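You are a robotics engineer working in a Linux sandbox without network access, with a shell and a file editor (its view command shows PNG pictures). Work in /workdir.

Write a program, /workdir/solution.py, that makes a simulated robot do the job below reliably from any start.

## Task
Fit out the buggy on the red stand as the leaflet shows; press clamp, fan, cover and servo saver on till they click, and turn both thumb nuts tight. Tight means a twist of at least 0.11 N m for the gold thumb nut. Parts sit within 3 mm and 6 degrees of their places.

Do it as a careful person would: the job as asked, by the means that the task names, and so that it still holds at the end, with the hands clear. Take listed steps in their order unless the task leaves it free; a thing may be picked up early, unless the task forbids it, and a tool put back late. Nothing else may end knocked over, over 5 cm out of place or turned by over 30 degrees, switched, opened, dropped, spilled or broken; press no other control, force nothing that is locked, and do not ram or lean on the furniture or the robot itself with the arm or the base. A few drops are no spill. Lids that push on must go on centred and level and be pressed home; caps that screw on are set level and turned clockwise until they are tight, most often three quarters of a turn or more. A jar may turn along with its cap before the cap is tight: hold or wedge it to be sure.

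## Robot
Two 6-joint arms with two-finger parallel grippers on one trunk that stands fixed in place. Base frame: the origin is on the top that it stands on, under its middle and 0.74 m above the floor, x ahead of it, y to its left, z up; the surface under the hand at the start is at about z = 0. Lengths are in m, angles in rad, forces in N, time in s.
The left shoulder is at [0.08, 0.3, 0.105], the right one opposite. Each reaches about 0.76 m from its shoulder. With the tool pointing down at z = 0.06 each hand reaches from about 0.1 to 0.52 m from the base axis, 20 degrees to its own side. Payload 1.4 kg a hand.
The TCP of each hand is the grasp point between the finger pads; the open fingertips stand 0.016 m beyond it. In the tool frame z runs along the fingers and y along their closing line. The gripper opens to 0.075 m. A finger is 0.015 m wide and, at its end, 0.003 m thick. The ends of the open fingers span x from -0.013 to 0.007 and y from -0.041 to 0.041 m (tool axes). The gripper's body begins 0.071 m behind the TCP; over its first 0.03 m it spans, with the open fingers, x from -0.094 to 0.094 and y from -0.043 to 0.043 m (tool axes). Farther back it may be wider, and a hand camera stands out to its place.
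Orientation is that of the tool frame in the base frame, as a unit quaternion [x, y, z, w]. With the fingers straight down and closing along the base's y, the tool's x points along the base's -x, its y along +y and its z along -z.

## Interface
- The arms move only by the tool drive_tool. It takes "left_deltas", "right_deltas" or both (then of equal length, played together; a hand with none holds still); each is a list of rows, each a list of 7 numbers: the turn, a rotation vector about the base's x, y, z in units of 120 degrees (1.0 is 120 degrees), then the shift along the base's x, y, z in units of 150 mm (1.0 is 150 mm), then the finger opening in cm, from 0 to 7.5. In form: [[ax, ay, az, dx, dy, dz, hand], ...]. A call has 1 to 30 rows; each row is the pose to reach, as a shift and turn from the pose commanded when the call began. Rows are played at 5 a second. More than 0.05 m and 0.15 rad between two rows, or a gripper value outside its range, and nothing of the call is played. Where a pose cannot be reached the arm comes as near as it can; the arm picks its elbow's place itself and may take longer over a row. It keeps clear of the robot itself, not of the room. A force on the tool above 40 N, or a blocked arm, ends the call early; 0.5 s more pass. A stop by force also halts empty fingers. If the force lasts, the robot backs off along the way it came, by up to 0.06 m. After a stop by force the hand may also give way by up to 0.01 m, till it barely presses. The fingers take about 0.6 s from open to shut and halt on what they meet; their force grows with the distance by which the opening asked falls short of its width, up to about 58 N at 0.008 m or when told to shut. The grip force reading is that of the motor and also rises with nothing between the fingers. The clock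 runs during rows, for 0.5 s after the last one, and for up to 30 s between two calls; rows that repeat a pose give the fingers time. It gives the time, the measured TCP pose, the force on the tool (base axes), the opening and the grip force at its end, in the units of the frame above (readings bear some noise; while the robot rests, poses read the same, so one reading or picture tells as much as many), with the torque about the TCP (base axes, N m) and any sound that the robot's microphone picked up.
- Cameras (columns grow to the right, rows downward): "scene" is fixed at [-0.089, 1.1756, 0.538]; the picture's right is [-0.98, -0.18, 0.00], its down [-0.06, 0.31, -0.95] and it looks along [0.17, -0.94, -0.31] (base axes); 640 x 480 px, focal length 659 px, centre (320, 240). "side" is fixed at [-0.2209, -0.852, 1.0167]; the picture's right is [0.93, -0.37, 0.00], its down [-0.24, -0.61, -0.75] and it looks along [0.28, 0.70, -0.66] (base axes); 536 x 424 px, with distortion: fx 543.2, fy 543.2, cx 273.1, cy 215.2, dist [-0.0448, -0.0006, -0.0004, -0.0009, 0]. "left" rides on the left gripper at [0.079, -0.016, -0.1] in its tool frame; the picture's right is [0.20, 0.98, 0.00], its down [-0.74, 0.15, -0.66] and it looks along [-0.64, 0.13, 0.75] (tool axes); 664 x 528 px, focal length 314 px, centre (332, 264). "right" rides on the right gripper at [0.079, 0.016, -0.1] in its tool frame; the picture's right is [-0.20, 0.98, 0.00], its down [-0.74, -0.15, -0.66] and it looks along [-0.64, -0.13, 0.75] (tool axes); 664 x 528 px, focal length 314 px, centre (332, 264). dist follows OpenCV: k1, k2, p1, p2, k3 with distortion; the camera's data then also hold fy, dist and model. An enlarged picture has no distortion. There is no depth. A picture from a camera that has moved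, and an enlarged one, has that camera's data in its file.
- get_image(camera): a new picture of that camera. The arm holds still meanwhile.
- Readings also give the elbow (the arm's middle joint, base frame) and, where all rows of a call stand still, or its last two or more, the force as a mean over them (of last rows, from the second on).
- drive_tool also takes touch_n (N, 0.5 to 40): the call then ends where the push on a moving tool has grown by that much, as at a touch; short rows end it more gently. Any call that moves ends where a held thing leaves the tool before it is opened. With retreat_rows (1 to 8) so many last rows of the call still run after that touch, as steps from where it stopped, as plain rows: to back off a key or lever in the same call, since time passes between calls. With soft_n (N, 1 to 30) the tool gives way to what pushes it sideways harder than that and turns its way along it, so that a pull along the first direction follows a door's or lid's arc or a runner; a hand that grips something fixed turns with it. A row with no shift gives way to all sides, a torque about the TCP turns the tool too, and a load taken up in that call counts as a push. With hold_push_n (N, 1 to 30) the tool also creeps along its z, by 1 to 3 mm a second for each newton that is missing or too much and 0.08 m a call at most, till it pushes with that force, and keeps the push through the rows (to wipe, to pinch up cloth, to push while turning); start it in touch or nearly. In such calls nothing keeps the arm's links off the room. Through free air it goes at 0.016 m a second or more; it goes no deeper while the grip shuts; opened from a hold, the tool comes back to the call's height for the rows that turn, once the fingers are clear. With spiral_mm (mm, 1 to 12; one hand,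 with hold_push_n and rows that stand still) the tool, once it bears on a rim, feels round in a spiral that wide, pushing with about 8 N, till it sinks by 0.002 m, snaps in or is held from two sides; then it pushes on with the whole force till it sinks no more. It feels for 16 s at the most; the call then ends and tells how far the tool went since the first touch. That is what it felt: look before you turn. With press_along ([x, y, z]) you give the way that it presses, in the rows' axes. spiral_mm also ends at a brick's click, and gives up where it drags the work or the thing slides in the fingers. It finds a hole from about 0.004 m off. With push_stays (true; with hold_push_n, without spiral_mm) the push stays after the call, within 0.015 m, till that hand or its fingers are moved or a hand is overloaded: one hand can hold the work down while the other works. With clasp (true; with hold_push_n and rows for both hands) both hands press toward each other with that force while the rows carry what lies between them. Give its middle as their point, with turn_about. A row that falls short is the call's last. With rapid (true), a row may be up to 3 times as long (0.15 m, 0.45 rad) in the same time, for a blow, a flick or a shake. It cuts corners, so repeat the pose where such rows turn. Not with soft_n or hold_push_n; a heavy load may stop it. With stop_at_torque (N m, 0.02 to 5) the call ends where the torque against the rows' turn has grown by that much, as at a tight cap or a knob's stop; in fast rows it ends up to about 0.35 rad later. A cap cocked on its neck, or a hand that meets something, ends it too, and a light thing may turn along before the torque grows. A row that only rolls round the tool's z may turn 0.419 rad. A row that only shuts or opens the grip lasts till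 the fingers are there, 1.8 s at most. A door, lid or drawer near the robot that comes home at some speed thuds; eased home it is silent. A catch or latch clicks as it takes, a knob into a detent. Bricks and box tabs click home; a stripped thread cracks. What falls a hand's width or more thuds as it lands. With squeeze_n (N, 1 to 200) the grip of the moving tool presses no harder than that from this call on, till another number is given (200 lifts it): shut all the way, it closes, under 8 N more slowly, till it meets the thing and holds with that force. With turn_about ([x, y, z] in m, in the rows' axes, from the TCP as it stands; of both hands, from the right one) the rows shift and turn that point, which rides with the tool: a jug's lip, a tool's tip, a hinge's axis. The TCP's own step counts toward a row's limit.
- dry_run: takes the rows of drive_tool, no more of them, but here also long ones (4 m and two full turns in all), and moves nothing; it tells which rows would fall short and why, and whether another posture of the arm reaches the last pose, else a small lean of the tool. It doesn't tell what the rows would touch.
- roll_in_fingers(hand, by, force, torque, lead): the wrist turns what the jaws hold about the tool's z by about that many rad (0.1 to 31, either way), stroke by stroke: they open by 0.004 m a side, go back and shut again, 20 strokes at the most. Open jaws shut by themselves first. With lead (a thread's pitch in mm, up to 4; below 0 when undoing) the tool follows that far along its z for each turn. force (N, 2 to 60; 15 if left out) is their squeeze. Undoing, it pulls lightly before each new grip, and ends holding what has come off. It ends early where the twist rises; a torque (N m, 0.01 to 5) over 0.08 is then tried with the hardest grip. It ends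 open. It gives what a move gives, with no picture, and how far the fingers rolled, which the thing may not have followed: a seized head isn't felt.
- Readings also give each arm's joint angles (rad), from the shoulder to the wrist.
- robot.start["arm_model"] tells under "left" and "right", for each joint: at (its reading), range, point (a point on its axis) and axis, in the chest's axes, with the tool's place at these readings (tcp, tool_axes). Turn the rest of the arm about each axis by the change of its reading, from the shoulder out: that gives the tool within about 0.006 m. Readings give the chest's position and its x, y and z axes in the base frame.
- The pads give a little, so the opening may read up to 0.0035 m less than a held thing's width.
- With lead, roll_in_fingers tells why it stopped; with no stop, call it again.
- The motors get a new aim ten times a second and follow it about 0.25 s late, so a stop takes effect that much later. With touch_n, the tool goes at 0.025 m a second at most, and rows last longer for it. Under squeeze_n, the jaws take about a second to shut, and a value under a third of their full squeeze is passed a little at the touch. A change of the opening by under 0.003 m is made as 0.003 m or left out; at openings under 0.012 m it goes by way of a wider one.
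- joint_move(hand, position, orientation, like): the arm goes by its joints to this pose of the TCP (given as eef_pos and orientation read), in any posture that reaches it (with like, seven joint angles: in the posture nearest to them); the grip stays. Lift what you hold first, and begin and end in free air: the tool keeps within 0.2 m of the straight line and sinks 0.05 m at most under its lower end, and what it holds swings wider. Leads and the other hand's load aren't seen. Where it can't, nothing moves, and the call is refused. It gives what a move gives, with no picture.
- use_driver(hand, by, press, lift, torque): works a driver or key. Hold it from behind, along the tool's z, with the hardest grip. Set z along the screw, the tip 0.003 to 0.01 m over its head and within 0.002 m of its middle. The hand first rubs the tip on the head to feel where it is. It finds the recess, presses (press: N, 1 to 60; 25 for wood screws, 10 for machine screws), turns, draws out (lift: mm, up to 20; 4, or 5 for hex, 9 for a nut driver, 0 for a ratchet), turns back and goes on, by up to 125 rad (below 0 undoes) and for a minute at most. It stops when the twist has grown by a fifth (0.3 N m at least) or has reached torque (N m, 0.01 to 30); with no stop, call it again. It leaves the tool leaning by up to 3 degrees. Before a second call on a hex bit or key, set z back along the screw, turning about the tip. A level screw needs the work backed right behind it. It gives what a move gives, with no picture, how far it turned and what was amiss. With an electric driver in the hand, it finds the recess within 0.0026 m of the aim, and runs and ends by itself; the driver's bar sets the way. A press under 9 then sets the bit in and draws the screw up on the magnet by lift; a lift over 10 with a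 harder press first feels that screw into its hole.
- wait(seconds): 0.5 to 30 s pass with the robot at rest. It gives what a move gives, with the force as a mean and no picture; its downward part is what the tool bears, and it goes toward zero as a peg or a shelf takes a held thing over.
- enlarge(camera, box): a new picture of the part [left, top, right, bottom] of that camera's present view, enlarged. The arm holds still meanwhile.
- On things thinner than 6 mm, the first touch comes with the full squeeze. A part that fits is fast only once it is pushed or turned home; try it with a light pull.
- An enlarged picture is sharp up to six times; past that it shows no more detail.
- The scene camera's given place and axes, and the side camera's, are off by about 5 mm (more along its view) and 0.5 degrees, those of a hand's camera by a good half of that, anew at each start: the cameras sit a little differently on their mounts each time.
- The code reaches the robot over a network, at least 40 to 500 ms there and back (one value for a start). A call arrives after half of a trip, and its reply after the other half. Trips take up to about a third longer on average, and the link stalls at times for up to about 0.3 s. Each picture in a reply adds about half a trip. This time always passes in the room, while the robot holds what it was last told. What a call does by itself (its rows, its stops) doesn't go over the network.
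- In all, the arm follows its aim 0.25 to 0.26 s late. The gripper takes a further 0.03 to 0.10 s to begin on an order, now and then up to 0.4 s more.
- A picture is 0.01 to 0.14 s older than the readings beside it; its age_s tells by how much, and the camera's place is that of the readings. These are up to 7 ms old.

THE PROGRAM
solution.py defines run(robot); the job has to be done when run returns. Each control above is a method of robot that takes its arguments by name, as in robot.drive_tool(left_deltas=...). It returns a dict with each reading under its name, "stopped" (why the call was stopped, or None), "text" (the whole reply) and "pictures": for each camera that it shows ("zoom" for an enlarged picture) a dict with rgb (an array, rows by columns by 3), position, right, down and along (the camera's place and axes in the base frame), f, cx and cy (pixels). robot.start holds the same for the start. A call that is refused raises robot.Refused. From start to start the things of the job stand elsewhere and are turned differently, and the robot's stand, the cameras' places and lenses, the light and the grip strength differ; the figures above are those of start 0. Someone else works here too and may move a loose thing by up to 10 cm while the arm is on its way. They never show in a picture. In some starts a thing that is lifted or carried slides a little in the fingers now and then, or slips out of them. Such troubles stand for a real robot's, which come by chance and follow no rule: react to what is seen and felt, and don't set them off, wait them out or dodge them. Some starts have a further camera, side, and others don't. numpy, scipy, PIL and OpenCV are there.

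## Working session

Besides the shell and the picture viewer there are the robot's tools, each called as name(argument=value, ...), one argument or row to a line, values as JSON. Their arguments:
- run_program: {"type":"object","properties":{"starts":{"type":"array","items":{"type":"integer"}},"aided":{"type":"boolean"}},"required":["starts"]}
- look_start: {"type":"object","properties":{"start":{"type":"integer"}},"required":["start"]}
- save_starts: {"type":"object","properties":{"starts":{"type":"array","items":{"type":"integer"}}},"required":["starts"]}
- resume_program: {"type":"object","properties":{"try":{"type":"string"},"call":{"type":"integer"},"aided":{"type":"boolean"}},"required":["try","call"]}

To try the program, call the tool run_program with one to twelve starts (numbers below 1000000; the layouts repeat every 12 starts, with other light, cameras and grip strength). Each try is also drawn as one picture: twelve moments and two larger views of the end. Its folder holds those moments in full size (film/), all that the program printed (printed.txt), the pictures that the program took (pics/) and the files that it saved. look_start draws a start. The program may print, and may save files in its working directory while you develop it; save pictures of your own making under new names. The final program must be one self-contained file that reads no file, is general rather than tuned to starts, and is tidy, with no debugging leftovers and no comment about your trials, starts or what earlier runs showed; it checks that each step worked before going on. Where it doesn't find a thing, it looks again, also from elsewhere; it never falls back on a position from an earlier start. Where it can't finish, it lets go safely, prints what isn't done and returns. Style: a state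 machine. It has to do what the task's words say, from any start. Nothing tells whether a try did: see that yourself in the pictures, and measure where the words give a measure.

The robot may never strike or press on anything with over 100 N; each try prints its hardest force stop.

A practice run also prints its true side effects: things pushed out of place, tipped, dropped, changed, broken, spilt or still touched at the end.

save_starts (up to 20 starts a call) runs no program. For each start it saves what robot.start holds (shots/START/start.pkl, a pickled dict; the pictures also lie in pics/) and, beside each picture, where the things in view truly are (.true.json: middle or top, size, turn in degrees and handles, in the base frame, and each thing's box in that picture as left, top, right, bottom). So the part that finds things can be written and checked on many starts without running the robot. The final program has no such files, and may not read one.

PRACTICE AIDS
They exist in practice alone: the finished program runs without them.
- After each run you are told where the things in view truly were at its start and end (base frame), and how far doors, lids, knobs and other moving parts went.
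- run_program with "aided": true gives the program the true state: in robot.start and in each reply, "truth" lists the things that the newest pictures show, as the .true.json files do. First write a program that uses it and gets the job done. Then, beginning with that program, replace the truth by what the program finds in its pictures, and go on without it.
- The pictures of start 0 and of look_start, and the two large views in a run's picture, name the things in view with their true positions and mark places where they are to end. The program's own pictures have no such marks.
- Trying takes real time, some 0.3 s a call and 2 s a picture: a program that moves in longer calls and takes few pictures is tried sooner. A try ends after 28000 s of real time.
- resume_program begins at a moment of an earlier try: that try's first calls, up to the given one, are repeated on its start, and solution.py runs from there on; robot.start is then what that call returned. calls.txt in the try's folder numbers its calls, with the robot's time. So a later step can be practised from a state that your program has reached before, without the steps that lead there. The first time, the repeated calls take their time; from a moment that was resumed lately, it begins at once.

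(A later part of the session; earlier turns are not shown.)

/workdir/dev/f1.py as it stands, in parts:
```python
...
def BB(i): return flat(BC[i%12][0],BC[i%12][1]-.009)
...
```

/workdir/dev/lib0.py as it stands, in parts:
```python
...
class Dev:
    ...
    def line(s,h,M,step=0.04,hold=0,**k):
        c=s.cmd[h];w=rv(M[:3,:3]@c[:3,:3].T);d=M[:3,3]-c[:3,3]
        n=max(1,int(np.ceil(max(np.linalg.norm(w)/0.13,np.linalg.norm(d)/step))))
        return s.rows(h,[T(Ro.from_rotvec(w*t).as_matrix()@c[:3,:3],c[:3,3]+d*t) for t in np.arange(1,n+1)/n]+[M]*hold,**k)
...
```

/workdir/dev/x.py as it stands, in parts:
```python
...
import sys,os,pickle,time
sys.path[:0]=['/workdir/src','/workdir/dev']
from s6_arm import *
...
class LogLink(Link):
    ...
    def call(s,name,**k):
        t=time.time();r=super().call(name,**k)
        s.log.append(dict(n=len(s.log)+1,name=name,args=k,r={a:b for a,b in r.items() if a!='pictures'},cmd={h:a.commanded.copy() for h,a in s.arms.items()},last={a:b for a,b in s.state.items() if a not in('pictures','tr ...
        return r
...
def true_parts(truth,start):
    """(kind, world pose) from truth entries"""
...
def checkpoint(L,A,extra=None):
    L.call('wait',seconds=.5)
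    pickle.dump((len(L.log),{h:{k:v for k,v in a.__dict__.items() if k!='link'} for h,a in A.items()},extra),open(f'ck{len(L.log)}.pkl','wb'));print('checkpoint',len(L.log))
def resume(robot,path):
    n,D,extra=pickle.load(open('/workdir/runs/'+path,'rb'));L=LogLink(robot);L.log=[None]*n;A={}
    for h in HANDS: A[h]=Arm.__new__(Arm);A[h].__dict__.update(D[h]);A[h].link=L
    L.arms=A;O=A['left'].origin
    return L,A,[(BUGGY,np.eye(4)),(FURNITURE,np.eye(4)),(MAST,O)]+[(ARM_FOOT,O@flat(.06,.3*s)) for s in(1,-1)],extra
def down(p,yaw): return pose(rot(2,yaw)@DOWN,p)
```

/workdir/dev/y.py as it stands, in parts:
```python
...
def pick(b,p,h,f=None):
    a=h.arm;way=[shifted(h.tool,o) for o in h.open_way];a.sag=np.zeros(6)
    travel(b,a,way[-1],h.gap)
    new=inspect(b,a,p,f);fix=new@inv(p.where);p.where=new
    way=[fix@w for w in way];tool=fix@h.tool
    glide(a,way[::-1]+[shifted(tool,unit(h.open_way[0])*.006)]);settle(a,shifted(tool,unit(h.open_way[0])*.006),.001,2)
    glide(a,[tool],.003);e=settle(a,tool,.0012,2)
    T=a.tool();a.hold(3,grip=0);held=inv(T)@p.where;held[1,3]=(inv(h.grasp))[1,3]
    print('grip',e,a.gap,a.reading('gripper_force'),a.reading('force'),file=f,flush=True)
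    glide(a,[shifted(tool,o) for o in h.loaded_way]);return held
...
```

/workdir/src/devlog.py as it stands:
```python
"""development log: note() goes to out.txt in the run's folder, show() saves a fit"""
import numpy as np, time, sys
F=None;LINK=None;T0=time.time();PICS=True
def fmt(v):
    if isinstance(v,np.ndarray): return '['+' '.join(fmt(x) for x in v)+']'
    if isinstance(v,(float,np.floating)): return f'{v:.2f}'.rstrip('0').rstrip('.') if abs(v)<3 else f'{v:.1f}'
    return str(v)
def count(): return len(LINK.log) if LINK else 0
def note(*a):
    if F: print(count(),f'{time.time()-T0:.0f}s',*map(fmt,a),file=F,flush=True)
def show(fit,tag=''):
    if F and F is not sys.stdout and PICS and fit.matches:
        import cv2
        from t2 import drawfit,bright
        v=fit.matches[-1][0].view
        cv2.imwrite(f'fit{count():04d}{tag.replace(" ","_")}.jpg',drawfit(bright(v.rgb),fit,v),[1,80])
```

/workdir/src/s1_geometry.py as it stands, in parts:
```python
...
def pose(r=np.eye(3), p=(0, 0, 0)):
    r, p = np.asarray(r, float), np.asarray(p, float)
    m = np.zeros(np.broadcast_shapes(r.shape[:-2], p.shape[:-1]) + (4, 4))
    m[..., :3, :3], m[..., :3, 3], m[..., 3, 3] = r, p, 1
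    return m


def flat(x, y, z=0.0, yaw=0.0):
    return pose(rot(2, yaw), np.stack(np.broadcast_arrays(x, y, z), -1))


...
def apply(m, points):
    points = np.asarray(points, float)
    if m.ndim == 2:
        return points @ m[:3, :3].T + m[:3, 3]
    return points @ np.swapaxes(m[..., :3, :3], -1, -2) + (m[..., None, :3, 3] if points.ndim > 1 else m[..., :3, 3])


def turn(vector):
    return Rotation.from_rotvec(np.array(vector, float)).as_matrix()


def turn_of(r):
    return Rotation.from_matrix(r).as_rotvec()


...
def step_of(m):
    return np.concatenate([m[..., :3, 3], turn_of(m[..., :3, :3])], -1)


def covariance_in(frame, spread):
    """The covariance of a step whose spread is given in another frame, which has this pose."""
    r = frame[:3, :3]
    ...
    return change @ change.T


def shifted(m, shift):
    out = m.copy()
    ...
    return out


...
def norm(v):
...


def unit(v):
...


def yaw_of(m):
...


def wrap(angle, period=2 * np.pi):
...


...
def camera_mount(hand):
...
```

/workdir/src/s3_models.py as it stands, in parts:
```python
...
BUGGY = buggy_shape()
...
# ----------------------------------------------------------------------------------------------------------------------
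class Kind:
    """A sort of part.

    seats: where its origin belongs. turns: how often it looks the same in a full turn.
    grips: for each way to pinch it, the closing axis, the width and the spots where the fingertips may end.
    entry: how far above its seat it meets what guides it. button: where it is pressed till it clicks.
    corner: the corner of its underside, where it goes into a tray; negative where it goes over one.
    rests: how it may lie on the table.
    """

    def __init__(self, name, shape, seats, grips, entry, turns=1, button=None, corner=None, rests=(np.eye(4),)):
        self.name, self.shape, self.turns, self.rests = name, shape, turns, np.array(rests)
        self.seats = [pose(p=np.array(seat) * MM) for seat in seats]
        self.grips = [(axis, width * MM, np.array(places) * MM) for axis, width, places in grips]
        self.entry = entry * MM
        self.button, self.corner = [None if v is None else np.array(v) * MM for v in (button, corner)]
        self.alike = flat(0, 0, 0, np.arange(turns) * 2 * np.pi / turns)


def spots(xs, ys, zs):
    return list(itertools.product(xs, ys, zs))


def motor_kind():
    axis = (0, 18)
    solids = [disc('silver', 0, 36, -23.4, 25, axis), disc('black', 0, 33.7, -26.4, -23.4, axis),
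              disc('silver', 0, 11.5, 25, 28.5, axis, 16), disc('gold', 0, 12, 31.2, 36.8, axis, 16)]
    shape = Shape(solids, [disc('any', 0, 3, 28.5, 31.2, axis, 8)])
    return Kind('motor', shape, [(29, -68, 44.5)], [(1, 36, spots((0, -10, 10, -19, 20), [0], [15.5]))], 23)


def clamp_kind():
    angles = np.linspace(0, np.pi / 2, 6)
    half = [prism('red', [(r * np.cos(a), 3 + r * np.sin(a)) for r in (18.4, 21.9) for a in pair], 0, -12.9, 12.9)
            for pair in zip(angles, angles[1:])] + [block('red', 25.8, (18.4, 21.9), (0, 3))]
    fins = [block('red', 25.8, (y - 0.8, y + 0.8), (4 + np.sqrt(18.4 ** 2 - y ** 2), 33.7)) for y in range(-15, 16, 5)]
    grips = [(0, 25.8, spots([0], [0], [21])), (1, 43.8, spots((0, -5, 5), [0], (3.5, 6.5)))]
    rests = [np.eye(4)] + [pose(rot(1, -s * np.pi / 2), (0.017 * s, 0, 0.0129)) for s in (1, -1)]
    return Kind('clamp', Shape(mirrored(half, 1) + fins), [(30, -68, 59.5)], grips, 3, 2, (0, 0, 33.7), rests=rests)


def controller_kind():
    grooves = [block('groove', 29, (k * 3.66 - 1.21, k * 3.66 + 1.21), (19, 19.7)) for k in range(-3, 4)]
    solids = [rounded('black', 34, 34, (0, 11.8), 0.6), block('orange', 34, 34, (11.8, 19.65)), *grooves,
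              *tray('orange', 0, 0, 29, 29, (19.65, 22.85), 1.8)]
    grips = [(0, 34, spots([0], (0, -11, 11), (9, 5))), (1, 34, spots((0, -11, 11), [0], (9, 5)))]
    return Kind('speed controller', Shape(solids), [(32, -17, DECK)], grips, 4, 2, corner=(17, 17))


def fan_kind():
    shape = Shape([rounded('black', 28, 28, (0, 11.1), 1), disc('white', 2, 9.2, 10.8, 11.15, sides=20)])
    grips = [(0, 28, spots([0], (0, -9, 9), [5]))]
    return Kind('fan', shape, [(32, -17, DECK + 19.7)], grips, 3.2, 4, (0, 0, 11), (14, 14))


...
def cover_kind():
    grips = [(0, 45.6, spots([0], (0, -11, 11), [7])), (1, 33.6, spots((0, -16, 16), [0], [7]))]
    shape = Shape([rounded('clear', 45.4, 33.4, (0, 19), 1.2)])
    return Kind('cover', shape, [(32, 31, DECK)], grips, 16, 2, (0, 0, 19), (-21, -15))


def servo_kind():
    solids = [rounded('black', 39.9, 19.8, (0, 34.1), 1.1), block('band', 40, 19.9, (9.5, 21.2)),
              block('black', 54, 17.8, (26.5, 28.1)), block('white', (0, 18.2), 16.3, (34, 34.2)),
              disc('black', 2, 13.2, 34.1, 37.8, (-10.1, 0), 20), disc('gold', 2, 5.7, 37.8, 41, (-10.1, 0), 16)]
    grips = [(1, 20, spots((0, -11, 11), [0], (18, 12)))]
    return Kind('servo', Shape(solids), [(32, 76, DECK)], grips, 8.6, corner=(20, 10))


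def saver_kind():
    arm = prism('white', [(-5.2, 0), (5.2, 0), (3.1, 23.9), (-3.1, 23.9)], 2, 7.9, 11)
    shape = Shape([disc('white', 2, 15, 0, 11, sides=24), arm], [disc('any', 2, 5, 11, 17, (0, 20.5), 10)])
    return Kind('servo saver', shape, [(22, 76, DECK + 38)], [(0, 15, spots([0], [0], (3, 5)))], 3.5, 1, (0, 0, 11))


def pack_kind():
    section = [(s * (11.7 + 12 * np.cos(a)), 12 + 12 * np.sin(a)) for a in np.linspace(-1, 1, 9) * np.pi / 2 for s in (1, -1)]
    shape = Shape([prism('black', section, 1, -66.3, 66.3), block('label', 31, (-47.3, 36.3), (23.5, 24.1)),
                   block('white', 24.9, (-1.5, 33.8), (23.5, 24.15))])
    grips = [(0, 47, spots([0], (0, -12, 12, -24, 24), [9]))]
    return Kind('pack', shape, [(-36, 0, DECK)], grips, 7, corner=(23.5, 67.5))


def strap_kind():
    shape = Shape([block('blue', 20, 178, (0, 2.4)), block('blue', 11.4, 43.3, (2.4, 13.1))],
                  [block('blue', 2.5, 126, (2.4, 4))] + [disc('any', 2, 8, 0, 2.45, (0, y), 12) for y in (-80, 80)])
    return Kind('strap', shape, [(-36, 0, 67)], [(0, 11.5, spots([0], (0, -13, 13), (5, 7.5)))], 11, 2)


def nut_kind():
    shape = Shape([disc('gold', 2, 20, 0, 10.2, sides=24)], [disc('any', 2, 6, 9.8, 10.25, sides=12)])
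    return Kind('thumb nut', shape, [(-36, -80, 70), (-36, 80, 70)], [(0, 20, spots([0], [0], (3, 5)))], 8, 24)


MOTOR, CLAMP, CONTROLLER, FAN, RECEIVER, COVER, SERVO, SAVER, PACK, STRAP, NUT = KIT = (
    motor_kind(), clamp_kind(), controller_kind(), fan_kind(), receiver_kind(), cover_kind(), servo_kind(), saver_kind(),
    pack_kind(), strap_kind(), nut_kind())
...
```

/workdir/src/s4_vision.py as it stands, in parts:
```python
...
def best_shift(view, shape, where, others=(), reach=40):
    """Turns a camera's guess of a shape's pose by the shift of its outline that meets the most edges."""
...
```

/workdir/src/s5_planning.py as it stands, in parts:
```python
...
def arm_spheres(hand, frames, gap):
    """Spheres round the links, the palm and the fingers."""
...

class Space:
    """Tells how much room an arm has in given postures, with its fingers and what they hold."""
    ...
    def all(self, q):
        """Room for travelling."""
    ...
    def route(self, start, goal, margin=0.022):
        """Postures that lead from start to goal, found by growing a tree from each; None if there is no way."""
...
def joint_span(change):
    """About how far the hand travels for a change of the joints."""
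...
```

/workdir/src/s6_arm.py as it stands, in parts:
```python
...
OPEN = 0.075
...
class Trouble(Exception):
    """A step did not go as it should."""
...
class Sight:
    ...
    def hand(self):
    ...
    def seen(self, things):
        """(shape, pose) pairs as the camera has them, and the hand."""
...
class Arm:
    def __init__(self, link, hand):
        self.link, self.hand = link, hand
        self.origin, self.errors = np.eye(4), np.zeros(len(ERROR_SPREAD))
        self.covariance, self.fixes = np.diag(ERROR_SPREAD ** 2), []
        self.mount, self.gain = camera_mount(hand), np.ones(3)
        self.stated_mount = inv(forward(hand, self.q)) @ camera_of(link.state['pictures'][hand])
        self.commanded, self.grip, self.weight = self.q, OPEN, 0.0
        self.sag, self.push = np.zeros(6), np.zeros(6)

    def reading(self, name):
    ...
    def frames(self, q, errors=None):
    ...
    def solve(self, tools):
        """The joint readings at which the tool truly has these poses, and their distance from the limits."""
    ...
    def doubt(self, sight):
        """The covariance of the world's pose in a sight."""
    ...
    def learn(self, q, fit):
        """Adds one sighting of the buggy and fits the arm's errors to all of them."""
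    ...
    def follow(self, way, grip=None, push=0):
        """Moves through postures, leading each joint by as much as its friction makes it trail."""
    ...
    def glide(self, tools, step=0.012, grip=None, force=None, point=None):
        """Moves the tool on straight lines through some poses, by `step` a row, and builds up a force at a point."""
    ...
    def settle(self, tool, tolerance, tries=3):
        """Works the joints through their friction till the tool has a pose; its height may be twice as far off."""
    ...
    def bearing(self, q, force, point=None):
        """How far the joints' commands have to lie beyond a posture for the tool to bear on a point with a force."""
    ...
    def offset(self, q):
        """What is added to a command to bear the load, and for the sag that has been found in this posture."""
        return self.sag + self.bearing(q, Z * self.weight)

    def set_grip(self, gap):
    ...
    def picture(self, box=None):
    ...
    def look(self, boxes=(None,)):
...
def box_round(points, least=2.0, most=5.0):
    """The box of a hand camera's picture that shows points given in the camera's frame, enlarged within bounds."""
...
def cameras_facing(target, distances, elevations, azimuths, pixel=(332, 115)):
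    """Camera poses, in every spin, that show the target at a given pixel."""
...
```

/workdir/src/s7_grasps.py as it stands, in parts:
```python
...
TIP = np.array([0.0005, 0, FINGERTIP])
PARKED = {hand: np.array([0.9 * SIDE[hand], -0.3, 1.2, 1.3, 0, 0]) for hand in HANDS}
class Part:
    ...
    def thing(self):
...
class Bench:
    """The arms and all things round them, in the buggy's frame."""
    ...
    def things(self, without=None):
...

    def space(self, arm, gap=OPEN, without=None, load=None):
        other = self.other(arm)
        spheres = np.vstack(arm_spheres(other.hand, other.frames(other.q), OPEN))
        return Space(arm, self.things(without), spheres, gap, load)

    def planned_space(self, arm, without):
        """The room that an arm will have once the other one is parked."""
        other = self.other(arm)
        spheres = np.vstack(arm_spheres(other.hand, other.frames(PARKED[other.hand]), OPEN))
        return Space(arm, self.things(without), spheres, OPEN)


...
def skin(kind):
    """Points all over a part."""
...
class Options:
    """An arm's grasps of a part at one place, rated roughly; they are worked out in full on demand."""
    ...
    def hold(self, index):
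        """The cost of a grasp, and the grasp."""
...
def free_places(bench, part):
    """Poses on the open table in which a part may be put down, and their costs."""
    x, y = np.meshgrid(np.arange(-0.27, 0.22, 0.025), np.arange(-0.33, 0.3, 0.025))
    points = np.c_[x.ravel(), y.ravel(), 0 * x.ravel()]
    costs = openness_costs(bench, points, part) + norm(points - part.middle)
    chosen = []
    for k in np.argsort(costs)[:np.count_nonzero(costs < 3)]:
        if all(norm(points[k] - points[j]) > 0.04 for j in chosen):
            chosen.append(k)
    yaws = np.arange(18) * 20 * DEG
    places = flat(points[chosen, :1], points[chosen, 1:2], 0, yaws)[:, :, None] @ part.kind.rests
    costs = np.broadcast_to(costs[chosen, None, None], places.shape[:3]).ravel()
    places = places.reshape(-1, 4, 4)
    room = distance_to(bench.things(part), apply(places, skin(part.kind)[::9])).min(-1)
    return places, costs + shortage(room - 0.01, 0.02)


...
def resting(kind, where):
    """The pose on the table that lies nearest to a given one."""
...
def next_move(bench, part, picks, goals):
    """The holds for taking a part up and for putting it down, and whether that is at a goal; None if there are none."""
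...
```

```bash
cd /workdir; python - <<'E'
s=open('src/s6_arm.py').read()
s=s.replace("self.commanded, self.grip, self.weight = self.q, OPEN, 0.0\n","self.commanded, self.grip, self.load, self.held = self.q, OPEN, None, None\n")
s=s.replace("return self.sag + self.bearing(q, Z * self.weight)","return self.sag + (self.bearing(q, Z * self.load.kind.weight) if self.load else 0)")
open('src/s6_arm.py','w').write(s)
s=open('src/s7_grasps.py').read()
old=s[s.index("    def space(self, arm"):s.index("    def planned_space")]
new='''    def space(self, arm, gap=0.0):
        other = self.other(arm)
        spheres = np.vstack(arm_spheres(other.hand, other.frames(other.q), OPEN))
        load = apply(arm.held, skin(arm.load.kind)) if arm.load else None
        return Space(arm, self.things(arm.load), spheres, max(gap, arm.gap), load)

    def park(self, arm):
        if joint_span(arm.q - PARKED[arm.hand]) > 0.04:
            self.move(arm, PARKED[arm.hand])

    def travel(self, arm, q, gap=None):
        """Moves an arm to a posture, once the other one is out of the way."""
        self.park(self.other(arm))
        self.move(arm, q, gap)

    def move(self, arm, q, gap=None):
        way = self.space(arm, gap or 0.0).route(arm.q, q)
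        if way is None:
            raise Trouble(f'the {arm.hand} arm has no free way')
        arm.sag = np.zeros(6)
        arm.follow([posture for corner in way[1:-1] for posture in (corner, corner)] + [q], gap)

'''
s=s.replace(old,new)
open('src/s7_grasps.py','w').write(s)

s=open('src/s3_models.py').read()
old=s[s.index("class Kind:"):s.index("def spots(")]
new='''class Kind:
    """A sort of part.

    seats: where its origin belongs. base: the kind that it sits on. turns: how often it looks the same in a full turn.
    grips: for each way to pinch it, the closing axis, the width and the spots where the fingertips may end.
    entry: how far above its seat it comes level with anything that may stop it.
    rim: how far above its seat it rests where it has missed its tray, stud or cradle.
    corner: the corner of its underside, where it goes into a tray; negative where it goes over one.
    button: where it is pressed till it clicks. rests: how it may lie on the table. weight: in N.
    """

    def __init__(self, name, shape, seats, grips, rim, entry=None, turns=1, corner=None, button=None, base=None,
                 rests=(np.eye(4),), weight=0.2):
        self.name, self.shape, self.turns, self.base, self.weight = name, shape, turns, base, weight
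        self.seats, self.rests = [pose(p=np.array(seat) * MM) for seat in seats], np.array(rests)
        self.grips = [(axis, width * MM, np.array(places) * MM) for axis, width, places in grips]
        self.rim, self.entry = rim * MM, (entry or rim) * MM
        self.button, self.corner = [None if v is None else np.array(v) * MM for v in (button, corner)]
        self.alike = flat(0, 0, 0, np.arange(turns) * 2 * np.pi / turns)


'''
s=s.replace(old,new)
s=s.replace("[0], [15.5]))], 23)","[0], [15.5]))], 9, 23, weight=1.6)")
s=s.replace("grips, 3, 2, (0, 0, 33.7), rests=rests)","grips, 3, 21, 2, button=(0, 0, 33.7),\n                rests=rests)")
s=s.replace("grips, 4, 2, corner=(17, 17))","grips, 4, turns=2, corner=(17, 17), weight=0.5)")
s=s.replace("grips, 3.2, 4, (0, 0, 11), (14, 14))","grips, 3.2, turns=4, corner=(14, 14), button=(0, 0, 11),\n                base='speed controller')")
s=s.replace("grips, 16, 2, (0, 0, 19), (-21, -15))","grips, 4, 16, 2, (-21, -15), (0, 0, 19))")
s=s.replace("grips, 8.6, corner=(20, 10))","grips, 8.6, 25, corner=(20, 10), weight=0.5)")
s=s.replace("[(0, 15, spots([0], [0], (3, 5)))], 3.5, 1, (0, 0, 11))","[(0, 15, spots([0], [0], (3, 5)))], 3.5,\n                button=(0, 0, 11), base='servo')")
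s=s.replace("grips, 7, corner=(23.5, 67.5))","grips, 7, 35, corner=(23.5, 67.5), weight=3)")
s=s.replace("(5, 7.5)))], 11, 2)","(5, 7.5)))], 11, turns=2)")
s=s.replace("(3, 5)))], 8, 24)","(3, 5)))], 8, turns=24)")
open('src/s3_models.py','w').write(s)
E
cat > src/s8_sighting.py <<'E'
from s7_grasps import *  # DEV

# ----------------------------------------------------------------------------------------------------------------------
# Sightings: of the fingers, of the buggy, and of parts whose place is roughly known
# ----------------------------------------------------------------------------------------------------------------------
FAR_HALF = [166, 0, 498, 264]


def corners_round(kind, where, pad=0.012):
    return apply(where, np.array(list(itertools.product(*zip(kind.shape.low - pad, kind.shape.high + pad)))))


def zoom_on(arm, points, most=4.0):
    return box_round(apply(inv(arm.tool() @ arm.mount), points), 1.3, most)


def fit_mount(sight):
    """Finds how the camera sits on the hand from where the fingers show."""
    arm, shape, guess = sight.arm, sight.hand[0], inv(camera_mount(sight.arm.hand))
    starts = [best_shift(sight.views[0], shape, shifted(guess, Z * depth * MM), reach=20) for depth in range(-9, 10, 3)]
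    fits = [Fit(sight.views, shape, guess, [0.004] * 3 + [0.006] * 3, (), (12, 6, 3, 3), start=where)
            for where, _ in sorted(starts, key=lambda start: -start[1])[:3]]
    fit = max(fits, key=lambda fit: fit.score)
    note('mount', arm.hand, fit.score, step_of(inv(guess) @ fit.where) * 1000)  # DEV
    arm.mount = inv(fit.where)
    sight.camera = arm.tool(sight.q) @ arm.mount
    return fit.score


def fit_buggy(bench, sight):
    """Fits the buggy in a sight and lets the arm learn from it; gives the buggy's pose as the arm believed it, or None."""
    arm, view, guess = sight.arm, sight.views[0], inv(sight.camera)
    others = sight.seen([part.thing for part in bench.parts if part is not arm.load])
    others += [(arm.load.kind.shape, inv(arm.mount) @ arm.held)] if arm.load else []
    starts = [guess]
    if len(arm.fixes) < 3:
        axis = unit(apply(guess, BUGGY.middle))
        shifts = [best_shift(view, BUGGY, pose(turn(axis * k * 2.5 * DEG)) @ guess, others, 60) for k in range(-4, 5)]
        starts = [where for where, _ in sorted(shifts, key=lambda shift: -shift[1])[:3]]
    elif len(arm.fixes) < 8:
        starts = [best_shift(view, BUGGY, guess, others, 24)[0], guess]
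    finest = max(view.f for view in sight.views)
    for start in starts:
        fit = Fit(sight.views, BUGGY, guess, arm.doubt(sight) * 9, others, (0.025 * finest, 0.014 * finest, 6, 3.5), start)
        note('buggy', arm.hand, fit.score, fit.points, step_of(sight.camera @ fit.where) * 1000); show(fit, 'b')  # DEV
        if fit.score > 0.6 and fit.points > 80:
            arm.learn(sight.q, fit)
            sight.camera, sight.located = inv(fit.where), True
            return arm.tool(sight.q) @ arm.mount @ fit.where
    return None


def viewpoint(bench, arm, cameras, margin=0.03, costs=None):
    """The nearest free posture that gives one of these camera poses, or the one of the least cost; None if there is none."""
    q, reach = arm.solve(cameras @ inv(arm.mount))
    costs = joint_span(q - arm.q) + 0.1 * q[:, 4] ** 2 if costs is None else costs
    order = np.argsort(np.where(reach > 0.06, costs, np.inf))[:min(400, np.count_nonzero(reach > 0.06))]
    space = bench.planned_space(arm, None)
    for some in np.array_split(order, 8) if len(order) > 8 else ():
        free = some[space.all(q[some]) > margin]
        if len(free):
            return q[free[0]]
    return None


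def calibrate(bench, arm):
    """Shows the arm the buggy from several sides, till it knows where its hand truly is."""
    random = np.random.default_rng(1)
    for count in range(14):
        if len(arm.fixes) < 2:
            cameras = cameras_facing(Z * 0.05, [0.3, 0.33], np.radians([50, 65, 80]), np.arange(12) * 30 * DEG)
            q = viewpoint(bench, arm, cameras, 0.05, random.random(len(cameras)) if count else None)
        else:
            target = random.uniform((-0.06, -0.1, 0.05), (0.06, 0.1, 0.05))
            cameras = cameras_facing(target, [0.2, 0.24, 0.3], np.radians([40, 55, 70, 85]), np.arange(12) * 30 * DEG)
            q = viewpoint(bench, arm, cameras, 0.04, random.random(len(cameras)))
        if q is None:
            continue
        bench.travel(arm, q)
        sight = arm.look([None, FAR_HALF])
        if not arm.fixes:
            fit_mount(sight)
        fit_buggy(bench, sight)
        if len(arm.fixes) >= 7:
            return
    raise Trouble(f'the {arm.hand} camera does not make out the buggy')


def fit_part(bench, sight, part, spread, search=0.0):
    """Fits a part near its believed pose; the spread is in the world's axes, the search an angle in the picture."""
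    view, shape, guess = sight.views[-1], part.kind.shape, inv(sight.camera) @ part.where
    others = sight.seen([thing for thing in bench.things(part) if thing[0].exact])
    start = best_shift(view, shape, guess, others, view.f * search)[0] if search else guess
    prior = covariance_in(pose(part.where[:3, :3].T, shape.middle), spread)
    fit = Fit([view], shape, guess, prior, others, (view.f * 0.015, 8, 5), start)
    note('part', part.kind.name, fit.score, fit.points, (sight.camera @ fit.where - part.where)[:3, 3] * 1000, turn_of((sight.camera @ fit.where @ inv(part.where))[:3, :3]) / DEG); show(fit, 'p')  # DEV
    return fit


def fit_load(bench, sight):
    """Fits the part in the hand, which the fingers centre and square up along their closing line."""
    arm, view = sight.arm, sight.views[-1]
    others = sight.seen([thing for thing in bench.things(arm.load) if thing[0].exact])
    spin = 0.1 if arm.load.kind is SAVER else 0.015
    prior = covariance_in(inv(arm.held) @ pose(p=TIP), [0.002, 0.0004, 0.001, 0.012, 0.04, spin])
    fit = Fit([view], arm.load.kind.shape, inv(arm.mount) @ arm.held, prior, others, (view.f * 0.02, 8, 5))
    note('load', arm.load.kind.name, fit.score, fit.points, (arm.mount @ fit.where - arm.held)[:3, 3] * 1000, turn_of((arm.mount @ fit.where @ inv(arm.held))[:3, :3]) / DEG); show(fit, 'l')  # DEV
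    return fit
E
cat > src/s9_handling.py <<'E'
from s8_sighting import *  # DEV
from devtruth import versus  # DEV

# ----------------------------------------------------------------------------------------------------------------------
# Handwork
# ----------------------------------------------------------------------------------------------------------------------
class Lost(Trouble):
    """A part is not where it was believed to be."""


class Hand:
    """What an arm does with parts."""

    def __init__(self, bench, arm):
        self.bench, self.arm = bench, arm

    @property
    def where(self):
        """The pose of the part in the hand."""
        return self.arm.tool() @ self.arm.held

    def go(self, tool, gap=None):
        self.bench.travel(self.arm, self.arm.solve(tool)[0], gap)

    def carry(self, poses, step=0.012, force=None, point=None):
        """Leads the part through some poses; at the last one it bears with a force on a point given in its own frame."""
        point = apply(poses[-1], np.zeros(3) if point is None else point)
        return self.arm.glide([where @ inv(self.arm.held) for where in poses], step, None, force, point)

    def hover(self, where, tolerance=0.0006):
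        self.carry([where])
        self.arm.settle(where @ inv(self.arm.held), tolerance)

    # Taking and leaving

    def take(self, part, hold):
        arm, kind = self.arm, part.kind
        self.go(shifted(hold.tool, hold.open_way[-1]), hold.gap)
        part.where = hold.where
        sight = arm.look([zoom_on(arm, corners_round(kind, part.where))])
        fit = fit_part(self.bench, sight, part, [0.006, 0.006, 0.001, 0.006, 0.006, 0.1], 0.05)
        if fit.score < 0.5:
            raise Lost(f'the {kind.name} is not where it was')
        part.where = sight.camera @ fit.where
        versus(part, part.where)  # DEV
        tool = part.where @ hold.grasp
        near = shifted(tool, unit(hold.open_way[0]) * min(0.01, norm(hold.open_way[0])))
        arm.glide([shifted(tool, offset) for offset in hold.open_way[::-1]] + [near])
        arm.settle(near, 0.001, 2)
        arm.glide([tool], 0.003)
        arm.settle(tool, 0.001, 2)
        miss = (inv(tool) @ arm.tool())[:3, 3]
        arm.set_grip(0)
        note('grip', miss * 1000, arm.gap * 1000, hold.width * 1000, arm.reading('gripper_force'), arm.reading('force'))  # DEV
        if abs(arm.gap + 0.0007 - hold.width) > 0.003:
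            self.leave(hold.gap, hold.open_way)
            raise Lost(f'the fingers did not close on the {kind.name} as they should')
        arm.load, arm.held = part, shifted(inv(hold.grasp), -miss * (1, 0, 1))
        tool = arm.tool()
        arm.glide([shifted(tool, offset) for offset in hold.loaded_way], 0.008)
        note('lifted', arm.gap * 1000, arm.reading('force'), (arm.tool() - tool)[:3, 3] * 1000 - hold.loaded_way[-1] * 1000)  # DEV

    def check_load(self, sight=None):
        arm = self.arm
        fit = fit_load(self.bench, sight or arm.look([zoom_on(arm, corners_round(arm.load.kind, self.where))]))
        if fit.score > 0.4:
            arm.held = arm.mount @ fit.where

    def leave(self, gap, way):
        """Opens the fingers and draws the hand back."""
        arm = self.arm
        arm.load = None
        arm.glide([arm.tool()])
        arm.set_grip(gap)
        tool = arm.tool()
        arm.glide([shifted(tool, offset) for offset in way], 0.008)

    def land(self, where, beyond=0.004):
        """Lowers the part to a pose and some way beyond; tells how far above that pose it comes to rest."""
        self.hover(shifted(where, Z * 0.003))
        self.carry([shifted(where, -Z * beyond)], 0.0015)
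        return (self.where - where)[2, 3]

    def put_down(self, hold):
        arm, part = self.arm, self.arm.load
        self.go(shifted(hold.tool, hold.loaded_way[-1]))
        self.check_load()
        self.carry([shifted(hold.where, offset) for offset in hold.loaded_way[::-1]])
        height = self.land(hold.where)
        part.where = resting(part.kind, self.where)
        note('put down', height * 1000, arm.reading('force'))  # DEV
        self.leave(hold.gap, hold.open_way)

    # Seating

    def sight_seat(self, seat):
        """Looks at the part in the hand and at its seat; gives the seat as the arm has it."""
        arm, kind = self.arm, self.arm.load.kind
        sight = arm.look([None, zoom_on(arm, np.vstack([corners_round(kind, where) for where in (seat, self.where)]))])
        self.check_load(sight)
        world = fit_buggy(self.bench, sight)
        if world is None:
            raise Trouble('the buggy is not where it was')
        arm.load.where = sight.tool @ arm.held
        versus(arm.load, arm.load.where)  # DEV
        for base in self.bench.parts:
            if base.kind.name == kind.base:
                fit = fit_part(self.bench, sight, base, [0.0005, 0.0005, 0.0003, 0.005, 0.005, 0.015])
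                base.where = sight.camera @ fit.where if fit.score > 0.5 else base.where
                versus(base, base.where)  # DEV
                seat = base.where @ inv(base.seat) @ seat
        return world @ seat

    def off(self, seat):  # DEV
        return np.r_[(self.where - seat)[:3, 3] * 1000, turn_of((self.where @ inv(seat))[:3, :3]) / DEG], self.arm.reading('force')  # DEV

    def slide_in(self, seat):
        """Sets the part on the rim of its tray, dips one corner into it, slides that home and brings the rest down."""
        kind, over = self.arm.load.kind, self.arm.load.kind.corner[0] < 0
        way = np.r_[np.sign(inv(seat)[:2, :3] @ self.arm.tool()[:3, 0] + 0.01 * np.array([1, -1])), 0]
        low = np.r_[kind.corner, 0] * way
        onward = seat[:3, :3] @ way
        start = shifted(seat, Z * kind.rim - onward * 0.0024)
        rim = self.land(start)
        note('rim', *self.off(seat))  # DEV
        angles = np.clip(0.003 / (2 * np.abs(kind.corner)), 2.5 * DEG, 6 * DEG) * np.sign(low[:2])
        dip = pose(turn([-angles[1], angles[0], 0]))
        self.carry([shifted(start, Z * rim) @ dip], 0.003, -Z * 3, low)
        note('dip', *self.off(seat))  # DEV
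        home = shifted(seat, onward * 0.0007 + Z * rim)
        self.carry([shifted(home, Z * kind.rim) @ dip], 0.001, onward * 1.8 - Z * 2, low)
        note('slid', *self.off(seat))  # DEV
        self.carry([shifted(home, Z * (kind.rim - 0.002)), home], 0.002, onward * 1.8 - Z * 4)
        note('level', *self.off(seat))  # DEV
        self.carry([shifted(seat, Z * rim)], 0.001, -Z * 4)
        note('down', *self.off(seat))  # DEV
        return (self.where - seat)[2, 3] - rim

    def press(self):
        """Pushes the part straight down, harder and harder; tells whether it clicked."""
        where, button = self.where, self.arm.load.kind.button
        for force in (10, 17, 24, 31):
            text = self.carry([where] * 3, 0.001, -Z * force, button * (1, 1, 0))
            note('press', force, *self.off(where), sounds(text))  # DEV
            if 'click' in text:
                break
        self.carry([self.where] * 2, 0.001, -Z * 2)
        return 'click' in text


def sounds(text):  # DEV
    return [line for line in text.split('\n') if not line.startswith(('left', 'right', 'clock', 'chest'))]  # DEV
E
cat > src/devtruth.py <<'E'
"""truth from aided runs, for the development log only"""
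from s7_grasps import *
import devlog
KEY={'silver':MOTOR,'clamp':CLAMP,'orange':CONTROLLER,'fan':FAN,'purple':RECEIVER,'clear':COVER,'banded':SERVO,'saver':SAVER,'pack':PACK,'strap':STRAP,'gold':NUT}
MID={MOTOR:(7,0,18),CLAMP:(0,0,17),CONTROLLER:(0,0,11.5),FAN:(0,0,5.5),RECEIVER:(0,0,8),COVER:(0,0,9.5),SERVO:(0,0,21),SAVER:(0,8.5,6),PACK:(0,0,12),STRAP:(0,0,7),NUT:(0,0,6)}
def kind_of(t): return next((v for n,v in KEY.items() if n in t['name']),None) if 'size' in t else None
def versus(part,where):
    """believed middle minus true middle, in the chassis' frame"""
    L=devlog.LINK
    if not L or not getattr(L,'truth',None): return
    m=apply(where,np.array(MID[part.kind])*MM);O=inv(L.chassis)
    c=[(apply(O,t['centre']),t) for t in L.truth if kind_of(t) is part.kind]
    if c:
        p,t=min(c,key=lambda x:norm(x[0]-m));yaw=t['yaw']+(0 if part.kind is MOTOR else 90)-yaw_of(L.chassis)/DEG
        note('   truth',part.kind.name,'at',p*1000,'yaw',wrap(yaw,360.),'tilt',t.get('tilt'),'| error',(m-p)*1000,wrap(yaw_of(where)/DEG-yaw,360/part.kind.turns))
E
python - <<'E'
import json,glob
T=json.load(open('/workdir/shots/1/pics/000_scene.true.json'))['things']
for t in T:
    if 'chassis' in t['name'] or 'stand' in t['name'] or 'gold' in t['name']: print(t)
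print([t['name'] for t in T])
E
```

```text
{'name': 'gold thumb nut', 'centre': [0.128, 0.082, 0.006], 'size': [0.02, 0.02, 0.012], 'yaw': -42.0, 'tilt': 0, 'foot_top_z': [0.0, 0.012], 'box': [354, 252, 363, 259]}
{'name': 'gold thumb nut', 'centre': [0.178, 0.471, 0.006], 'size': [0.02, 0.02, 0.012], 'yaw': 115.0, 'tilt': 0, 'foot_top_z': [0.0, 0.012], 'box': [308, 335, 322, 349]}
['silver buggy motor', 'orange speed controller', 'purple receiver', 'red banded servo', 'long stick pack', 'blue battery strap', 'red finned motor clamp', 'black cooling fan', 'clear receiver cover', 'white servo saver', 'gold thumb nut', 'gold thumb nut', 'brown spares carton left top flap', 'brown spares carton front top flap', 'brown spares carton left wall', 'boxed bearings']
```

```bash
cd /workdir; python - <<'E'
import pickle
L=pickle.load(open('runs/010_start7/log.pkl','rb'))
seen={}
for e in L:
    for t in e['r'].get('truth',[]): seen[t['name']]=t
for n,t in seen.items():
    if any(k in n for k in('chassis','stand','wheel','orange','stud','bugg')): print(t)
print(list(seen))
print([ (e['name'],'truth' in e['r']) for e in L[:8]])
E
head -30 runs/012_start7/calls.txt | cut -c1-100 | tail -14
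```

```text
{'name': 'silver buggy motor', 'centre': [0.359, 0.091, 0.018], 'size': [0.064, 0.036, 0.036], 'yaw': 157.0, 'tilt': 0, 'foot_top_z': [0.0, 0.036]}
{'name': 'orange speed controller', 'centre': [0.081, 0.531, 0.012], 'size': [0.034, 0.034, 0.023], 'yaw': 8.0, 'tilt': 0, 'foot_top_z': [0.0, 0.023]}
{'name': 'buggy chassis', 'centre': [0.32, 0.304, 0.076], 'size': [0.318, 0.146, 0.072], 'yaw': -90.0, 'tilt': 0, 'foot_top_z': [0.04, 0.112]}
{'name': 'rear right buggy wheel', 'centre': [0.407, 0.165, 0.062], 'moves': 'turns', 'axis': [1.0, 0.0, 0.0], 'pivot': [0.407, 0.165, 0.062], 'now': -0.0, 'shut_open': [0.0, 360.0]}
{'name': 'front right buggy wheel', 'centre': [0.407, 0.425, 0.062], 'moves': 'turns', 'axis': [1.0, 0.0, 0.0], 'pivot': [0.407, 0.425, 0.062], 'now': -0.0, 'shut_open': [0.0, 360.0]}
{'name': 'rear left buggy wheel', 'centre': [0.233, 0.165, 0.062], 'moves': 'turns', 'axis': [1.0, 0.0, 0.0], 'pivot': [0.233, 0.165, 0.062], 'now': -0.0, 'shut_open': [0.0, 360.0]}
{'name': 'front left buggy wheel', 'centre': [0.233, 0.425, 0.062], 'moves': 'turns', 'axis': [1.0, 0.0, 0.0], 'pivot': [0.233, 0.425, 0.062], 'now': -0.0, 'shut_open': [0.0, 360.0]}
['silver buggy motor', 'orange speed controller', 'purple receiver', 'red banded servo', 'long stick pack', 'blue battery strap', 'red finned motor clamp', 'black cooling fan', 'clear receiver cover', 'white servo saver', 'gold thumb nut', 'buggy chassis', 'rear right buggy wheel', 'front right buggy wheel', 'rear left buggy wheel', 'front left buggy wheel']
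[('drive_tool', True), ('drive_tool', True), ('get_image', True), ('enlarge', True), ('drive_tool', True), ('get_image', True), ('enlarge', True), ('drive_tool', True)]
17 38.7 s drive_tool
18 38.8 s get_image
19 39.0 s enlarge
20 41.9 s wait
21 50.4 s drive_tool
22 50.5 s enlarge
23 52.6 s drive_tool
24 53.9 s drive_tool
25 55.1 s drive_tool
26 56.5 s drive_tool
27 57.9 s drive_tool
28 59.4 s drive_tool
29 64.9 s drive_tool
30 66.3 s drive_tool
```

```bash
cd /workdir; sed -i 's/grips, 7, 35, corner=(23.5, 67.5)/grips, 7, corner=(23.5, 67.5)/' src/s3_models.py
cat >> src/s9_handling.py <<'E'
E
python - <<'E'
s=open('/workdir/src/s9_handling.py').read()
s=s.replace('''    def off(self, seat):''','''    def approach(self, hold):
        """Brings the part over its seat; gives the seat as the arm has it."""
        kind = self.arm.load.kind
        self.go(shifted(hold.tool, hold.loaded_way[-1]))
        self.carry([shifted(hold.where, offset) for offset in hold.loaded_way[:0:-1] + [Z * (kind.entry + 0.007)]])
        seat = self.sight_seat(hold.where)
        self.hover(shifted(seat, Z * (kind.entry + 0.004)), 0.001)
        return seat

    def off(self, seat):''')
open('/workdir/src/s9_handling.py','w').write(s)
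E
cat > dev/r.py <<'E'
"""experiment runner: logging link, checkpoints, aided survey"""
import sys,os,pickle,time,copyreg,glob,traceback
sys.path[:0]=['/workdir/src','/workdir/dev']
import devlog
from s9_handling import *
from devtruth import *
from f1 import BB
from x import true_parts
np.set_printoptions(precision=4,suppress=True,linewidth=170)
def kind_named(n): return next(k for k in KIT if k.name==n)
copyreg.pickle(Kind,lambda k:(kind_named,(k.name,)))
def start_no(): return int(os.getcwd().split('start')[-1])
def nolink(): return None
class LogLink(Link):
    def __init__(s,robot,n=0):
        super().__init__(robot);s.log=[None]*n;s.seen={};s.truth=None;s.chassis=BB(start_no());s.take(robot.start)
        devlog.LINK=s;devlog.F=open('out.txt','w');devlog.T0=time.time()
    def __reduce__(s): return nolink,()
    def take(s,r):
        if r.get('truth'):
            s.truth=r['truth']
            for t in s.truth:
                if kind_of(t): s.seen[t['name'],tuple(t['centre']) if 'gold' in t['name'] else 0]=t
                if t['name']=='buggy chassis': s.chassis=flat(*t['centre'][:2],0,(t['yaw']+90)*DEG)@flat(0,-.009)
    def call(s,name,**k):
        t=time.time();r=super().call(name,**k);s.take(r)
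        s.log.append(dict(n=len(s.log)+1,name=name,args=k,r={a:b for a,b in r.items() if a!='pictures'},dt=time.time()-t))
        heard=[l for l in r.get('text','').split('\n') if any(w in l.lower() for w in('sound','heard','click','thud','crack','microphone'))]
        if heard or r.get('stopped'): note('   HEARD',heard,r.get('stopped'))
        return r
    def save(s): pickle.dump(s.log,open('log.pkl','wb'))
def checkpoint(L,state,tag=''):
    L.call('wait',seconds=.5);pickle.dump(state,open(f'ck{len(L.log)}.pkl','wb'));note('CHECKPOINT',tag)
def restore(robot,path):
    n=int(path.split('ck')[-1]);L=LogLink(robot,n);b=pickle.load(open(glob.glob('/workdir/runs/'+path.replace('/','_*/')+'.pkl')[0],'rb'))
    for a in getattr(b,'bench',b).arms.values(): a.link=L
    return L,b
def fresh(robot,hands=HANDS):
    L=LogLink(robot);A={h:Arm(L,h) for h in HANDS};b=Bench(A)
    for a in A.values(): a.origin=inv(BB(start_no()))
    for h in hands: calibrate(b,A[h])
    b.parts=sorted([Part(k,w) for k,w in true_parts(list(L.seen.values()),start_no())],key=lambda p:KIT.index(p.kind))
    note([p.kind.name for p in b.parts]);return L,b
def opts(b,p,where,seated=False): return [Options(b.planned_space(a,p),p.kind,where,seated) for a in b.arms.values()]
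def lean(h): return round(np.degrees(np.arccos(min(1,-h.tool[2,2]))))
def fetch(b,p,seat):
    """takes the part up, by way of staging; gives the hand and the hold at the seat"""
    for n in range(5):
        first,last,direct=next_move(b,p,opts(b,p,p.where),opts(b,p,seat,True))
        note('MOVE',p.kind.name,first.arm.hand,first.cost,lean(first),'>',last.cost,lean(last),direct or last.where[:2,3]*1000,'tip',apply(first.grasp,TIP)*1000,'w',first.width*1000)
        h=Hand(b,first.arm);h.take(p,first)
        if direct: return h,last
        h.put_down(last)
def part(b,kind): return next(p for p in b.parts if p.kind is kind and p.seat is None)
def done(h,hold):
    p=h.arm.load;p.where=p.seat=flat(*p.kind.seats[np.argmin([norm((s-hold.where)[:3,3]) for s in p.kind.seats])][:3,3],yaw_of(hold.where));h.leave(hold.gap,hold.open_way)
    s=h.arm.look([None,zoom_on(h.arm,corners_round(p.kind,p.where,.02))]);fit_buggy(h.bench,s)
    f=fit_part(h.bench,s,p,[.002]*3+[.03]*3);versus(p,s.camera@f.where)
E
cat > solution.py <<'E'
import sys; sys.path.insert(0,'/workdir/dev')
from r import *
def run(robot):
    L,b=fresh(robot)
    try:
        checkpoint(L,b,'calibrated')
        h,hold=fetch(b,part(b,MOTOR),MOTOR.seats[0]);seat=h.approach(hold)
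        note('landed',h.land(seat)*1000,*h.off(seat));done(h,hold);checkpoint(L,b,'motor')
        h,hold=fetch(b,part(b,CLAMP),CLAMP.seats[0]);seat=h.approach(hold);checkpoint(L,b,'clamp held')
        note('landed',h.land(shifted(seat,Z*.002))*1000,*h.off(seat));h.press();done(h,hold);checkpoint(L,b,'clamp')
    finally: L.save()
E
python -c "
import sys; sys.path.insert(0,'/workdir/dev')
import r"
```

```text
(no output)
```

run_program(
  starts=[1],
  aided=true,
)

```text
start 1: the program crashed; ended at 113 s after 55 calls; force stops 0; side effects: buggy motor is still touched; picture: runs/013_start1/film.png
truly, at the start (base frame, m): silver buggy motor middle [0.455, 0.148, 0.018], turned -167.0 degrees; orange speed controller middle [0.244, 0.513, 0.012], turned -131.0 degrees; purple receiver middle [0.397, 0.503, 0.008], turned -142.0 degrees; red banded servo middle [0.103, 0.458, 0.021], turned 74.0 degrees; long stick pack middle [0.174, 0.192, 0.012], turned 21.0 degrees; blue battery strap middle [0.19, -0.003, 0.007], turned 2.0 degrees; red finned motor clamp middle [0.338, 0.099, 0.013], turned 31.0 degrees; black cooling fan middle [0.428, 0.413, 0.006], turned -154.0 degrees; clear receiver cover middle [0.351, 0.564, 0.01], turned -74.0 degrees; white servo saver middle [0.207, 0.367, 0.006], turned 165.0 degrees; gold thumb nut middle [0.128, 0.082, 0.006], turned -42.0 degrees; gold thumb nut middle [0.178, 0.471, 0.006], turned 115.0 degrees; brown spares carton left top flap middle [0.414, -0.285, 0.008], turned to 0.0 degrees (shut 90.0, open 0.0); brown spares carton front top flap middle [0.418, -0.315, 0.002], turned to 0.0 degrees (shut 90.0, open 0.0); brown spares carton left wall middle [0.332, -0.285, 0.008],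 turned to 2.0 degrees (shut 90.0, open 0.0); boxed bearings middle [0.392, -0.148, 0.012], turned -90.0 degrees
truly, at the end (base frame, m): silver buggy motor middle [0.455, 0.148, 0.018], turned -168.0 degrees; orange speed controller middle [0.244, 0.513, 0.012], turned -131.0 degrees; purple receiver middle [0.397, 0.503, 0.008], turned -142.0 degrees; red banded servo middle [0.103, 0.458, 0.021], turned 74.0 degrees; long stick pack middle [0.174, 0.192, 0.012], turned 21.0 degrees; blue battery strap middle [0.19, -0.003, 0.007], turned 2.0 degrees; red finned motor clamp middle [0.338, 0.099, 0.013], turned 31.0 degrees; black cooling fan middle [0.428, 0.413, 0.006], turned -154.0 degrees; clear receiver cover middle [0.351, 0.564, 0.01], turned -74.0 degrees; white servo saver middle [0.207, 0.367, 0.006], turned 165.0 degrees; gold thumb nut middle [0.128, 0.082, 0.006], turned -42.0 degrees; gold thumb nut middle [0.178, 0.471, 0.006], turned 115.0 degrees; rear right buggy wheel middle [0.407, 0.165, 0.062], turned to -0.0 degrees (shut 0.0, open 360.0); buggy chassis middle [0.32, 0.304, 0.076], turned -90.0 degrees; rear left buggy wheel middle [0.233, 0.165, 0.062], turned to -0.0 degrees (shut 0.0, open 360.0); boxed shocks middle [0.342, -0.07, 0.011], turned -90.0 degrees
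truly, parts that move: brown spares carton left top flap turns from 90 (shut) to 0 (open) degrees: 0 at the start, 0 to 0 on the way, 0 at the end; brown spares carton front top flap turns from 90 (shut) to 0 (open) degrees: 0 at the start, 0 to 0 on the way, 0 at the end; brown spares carton left wall turns from 90 (shut) to 0 (open) degrees: 2 at the start, 2 to 2 on the way, 2 at the end; front left buggy wheel turns from 0 (shut) to 360 (open) degrees: -0 at the start, -0 to -0 on the way, -0 at the end; front right buggy wheel turns from 0 (shut) to 360 (open) degrees: -0 at the start, -0 to -0 on the way, -0 at the end; brown spares carton back bottom flap turns from 90 (shut) to 0 (open) degrees: 0 at the start, 0 to 0 on the way, 0 at the end; rear left buggy wheel turns from 0 (shut) to 360 (open) degrees: -0 at the start, -0 to -0 on the way, -0 at the end; rear right buggy wheel turns from 0 (shut) to 360 (open) degrees: -0 at the start, -0 to -0 on the way, -0 at the end
Traceback (most recent call last):
  File "solution.py", line 7, in run
    h,hold=fetch(b,part(b,MOTOR),MOTOR.seats[0]);seat=h.approach(hold)
           ~~~~~^^^^^^^^^^^^^^^^^^^^^^^^^^^^^^^^
  File "/workdir/dev/r.py", line 51, in fetch
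    h=Hand(b,first.arm);h.take(p,first)
                        ~~~~~~^^^^^^^^^
  File "/workdir/src/s9_handling.py", line 54, in take
    note('grip', miss * 1000, arm.gap * 1000, hold.width * 1000, arm.reading('gripper_force'), arm.reading('force'))  # DEV
    ~~~~^^^^^^^^^^^^^^^^^^^^^^^^^^^^^^^^^^^^^^^^^^^^^^^^^^^^^^^^^^^^^^^^^^^^^^^^^^^^^^^^^^^^^^^^^^^^^^^^^^^^^^^^^^^^
  File "/workdir/src/devlog.py", line 10, in note
    if F: print(count(),f'{time.time()-T0:.0f}s',*map(fmt,a),file=F,flush=True)
          ~~~~~^^^^^^^^^^^^^^^^^^^^^^^^^^^^^^^^^^^^^^^^^^^^^^^^^^^^^^^^^^^^^^^^
  File "/workdir/src/devlog.py", line 5, in fmt
    if isinstance(v,np.ndarray): return '['+' '.join(fmt(x) for x in v)+']'
                                                                     ^
TypeError: iteration over a 0-d array
```

```bash
cd /workdir; sed -i "s/if isinstance(v,np.ndarray): return/if isinstance(v,np.ndarray) and v.ndim==0: v=v.item()\n    if isinstance(v,np.ndarray): return/" src/devlog.py; cat runs/013_start1/out.txt; ls runs/013_start1/*.pkl; sed -i "s/L,b=fresh(robot)/L,b=restore(robot,'013\/ck45')/; /checkpoint(L,b,'calibrated')/d" solution.py
```

```text
4 4s mount left 0.77 [0.72 -1.84 -1.62 4.6 2.68 -3.0]
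4 7s buggy left 0.79 1469 [-8.5 -2.86 -7.0 13.7 33.9 -26.4]
7 11s buggy left 0.81 1519 [-0.25 3.3 0.21 0.8 2.01 -0.39]
10 15s buggy left 0.81 1599 [-1.69 0.81 -1.65 10.3 4.2 5.4]
13 18s buggy left 0.8 1276 [-0.56 0.94 -1.05 0.63 1.46 -5.0]
16 21s buggy left 0.84 1279 [-0.31 -0.1 -0.09 3.6 10.7 4.9]
19 24s buggy left 0.85 1434 [-2.27 -0.9 -0.35 -1.91 6.6 0.09]
22 28s buggy left 0.77 1784 [0.95 0.84 -0.02 7.2 -2.36 -3.2]
26 32s mount right 0.86 [1.3 1.93 -0.8 1.61 4.9 -3.4]
26 35s buggy right 0.78 1558 [-0.7 11.0 15.4 32.1 -24.5 13.4]
29 41s buggy right 0.81 1677 [-0.25 1.33 2.12 2.62 2.15 8.3]
32 47s buggy right 0.74 1499 [3.3 -1.41 -1.25 -2.19 -6.4 -5.9]
35 51s buggy right 0.81 1710 [1.21 -0.09 0.17 3 -1.96 -2.52]
38 55s buggy right 0.78 1134 [-0.59 0.71 1.14 1.53 0.52 2.12]
41 59s buggy right 0.78 1641 [-1.26 1.48 1.85 -0.23 -0.52 0.18]
44 62s buggy right 0.8 1288 [1.89 -0.28 1.21 3.6 1.84 -0.86]
44 62s ['motor', 'clamp', 'speed controller', 'fan', 'receiver', 'cover', 'servo', 'servo saver', 'pack', 'strap', 'thumb nut', 'thumb nut']
45 63s CHECKPOINT calibrated
45 67s MOVE motor left 0.52 6 > 0.04 6 [155.0 -55.0] tip [0 0 15.5] w 36.0
48 71s part motor 0.69 380 [-2.24 -1.55 -0.87] [-0.01 0.03 -0.72]
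48 71s    truth motor at [135.0 -147.0 18.0] yaw -167.0 tilt 0 | error [-2.25 -1.46 -0.86] -0.72
runs/013_start1/ck45.pkl
runs/013_start1/log.pkl
```

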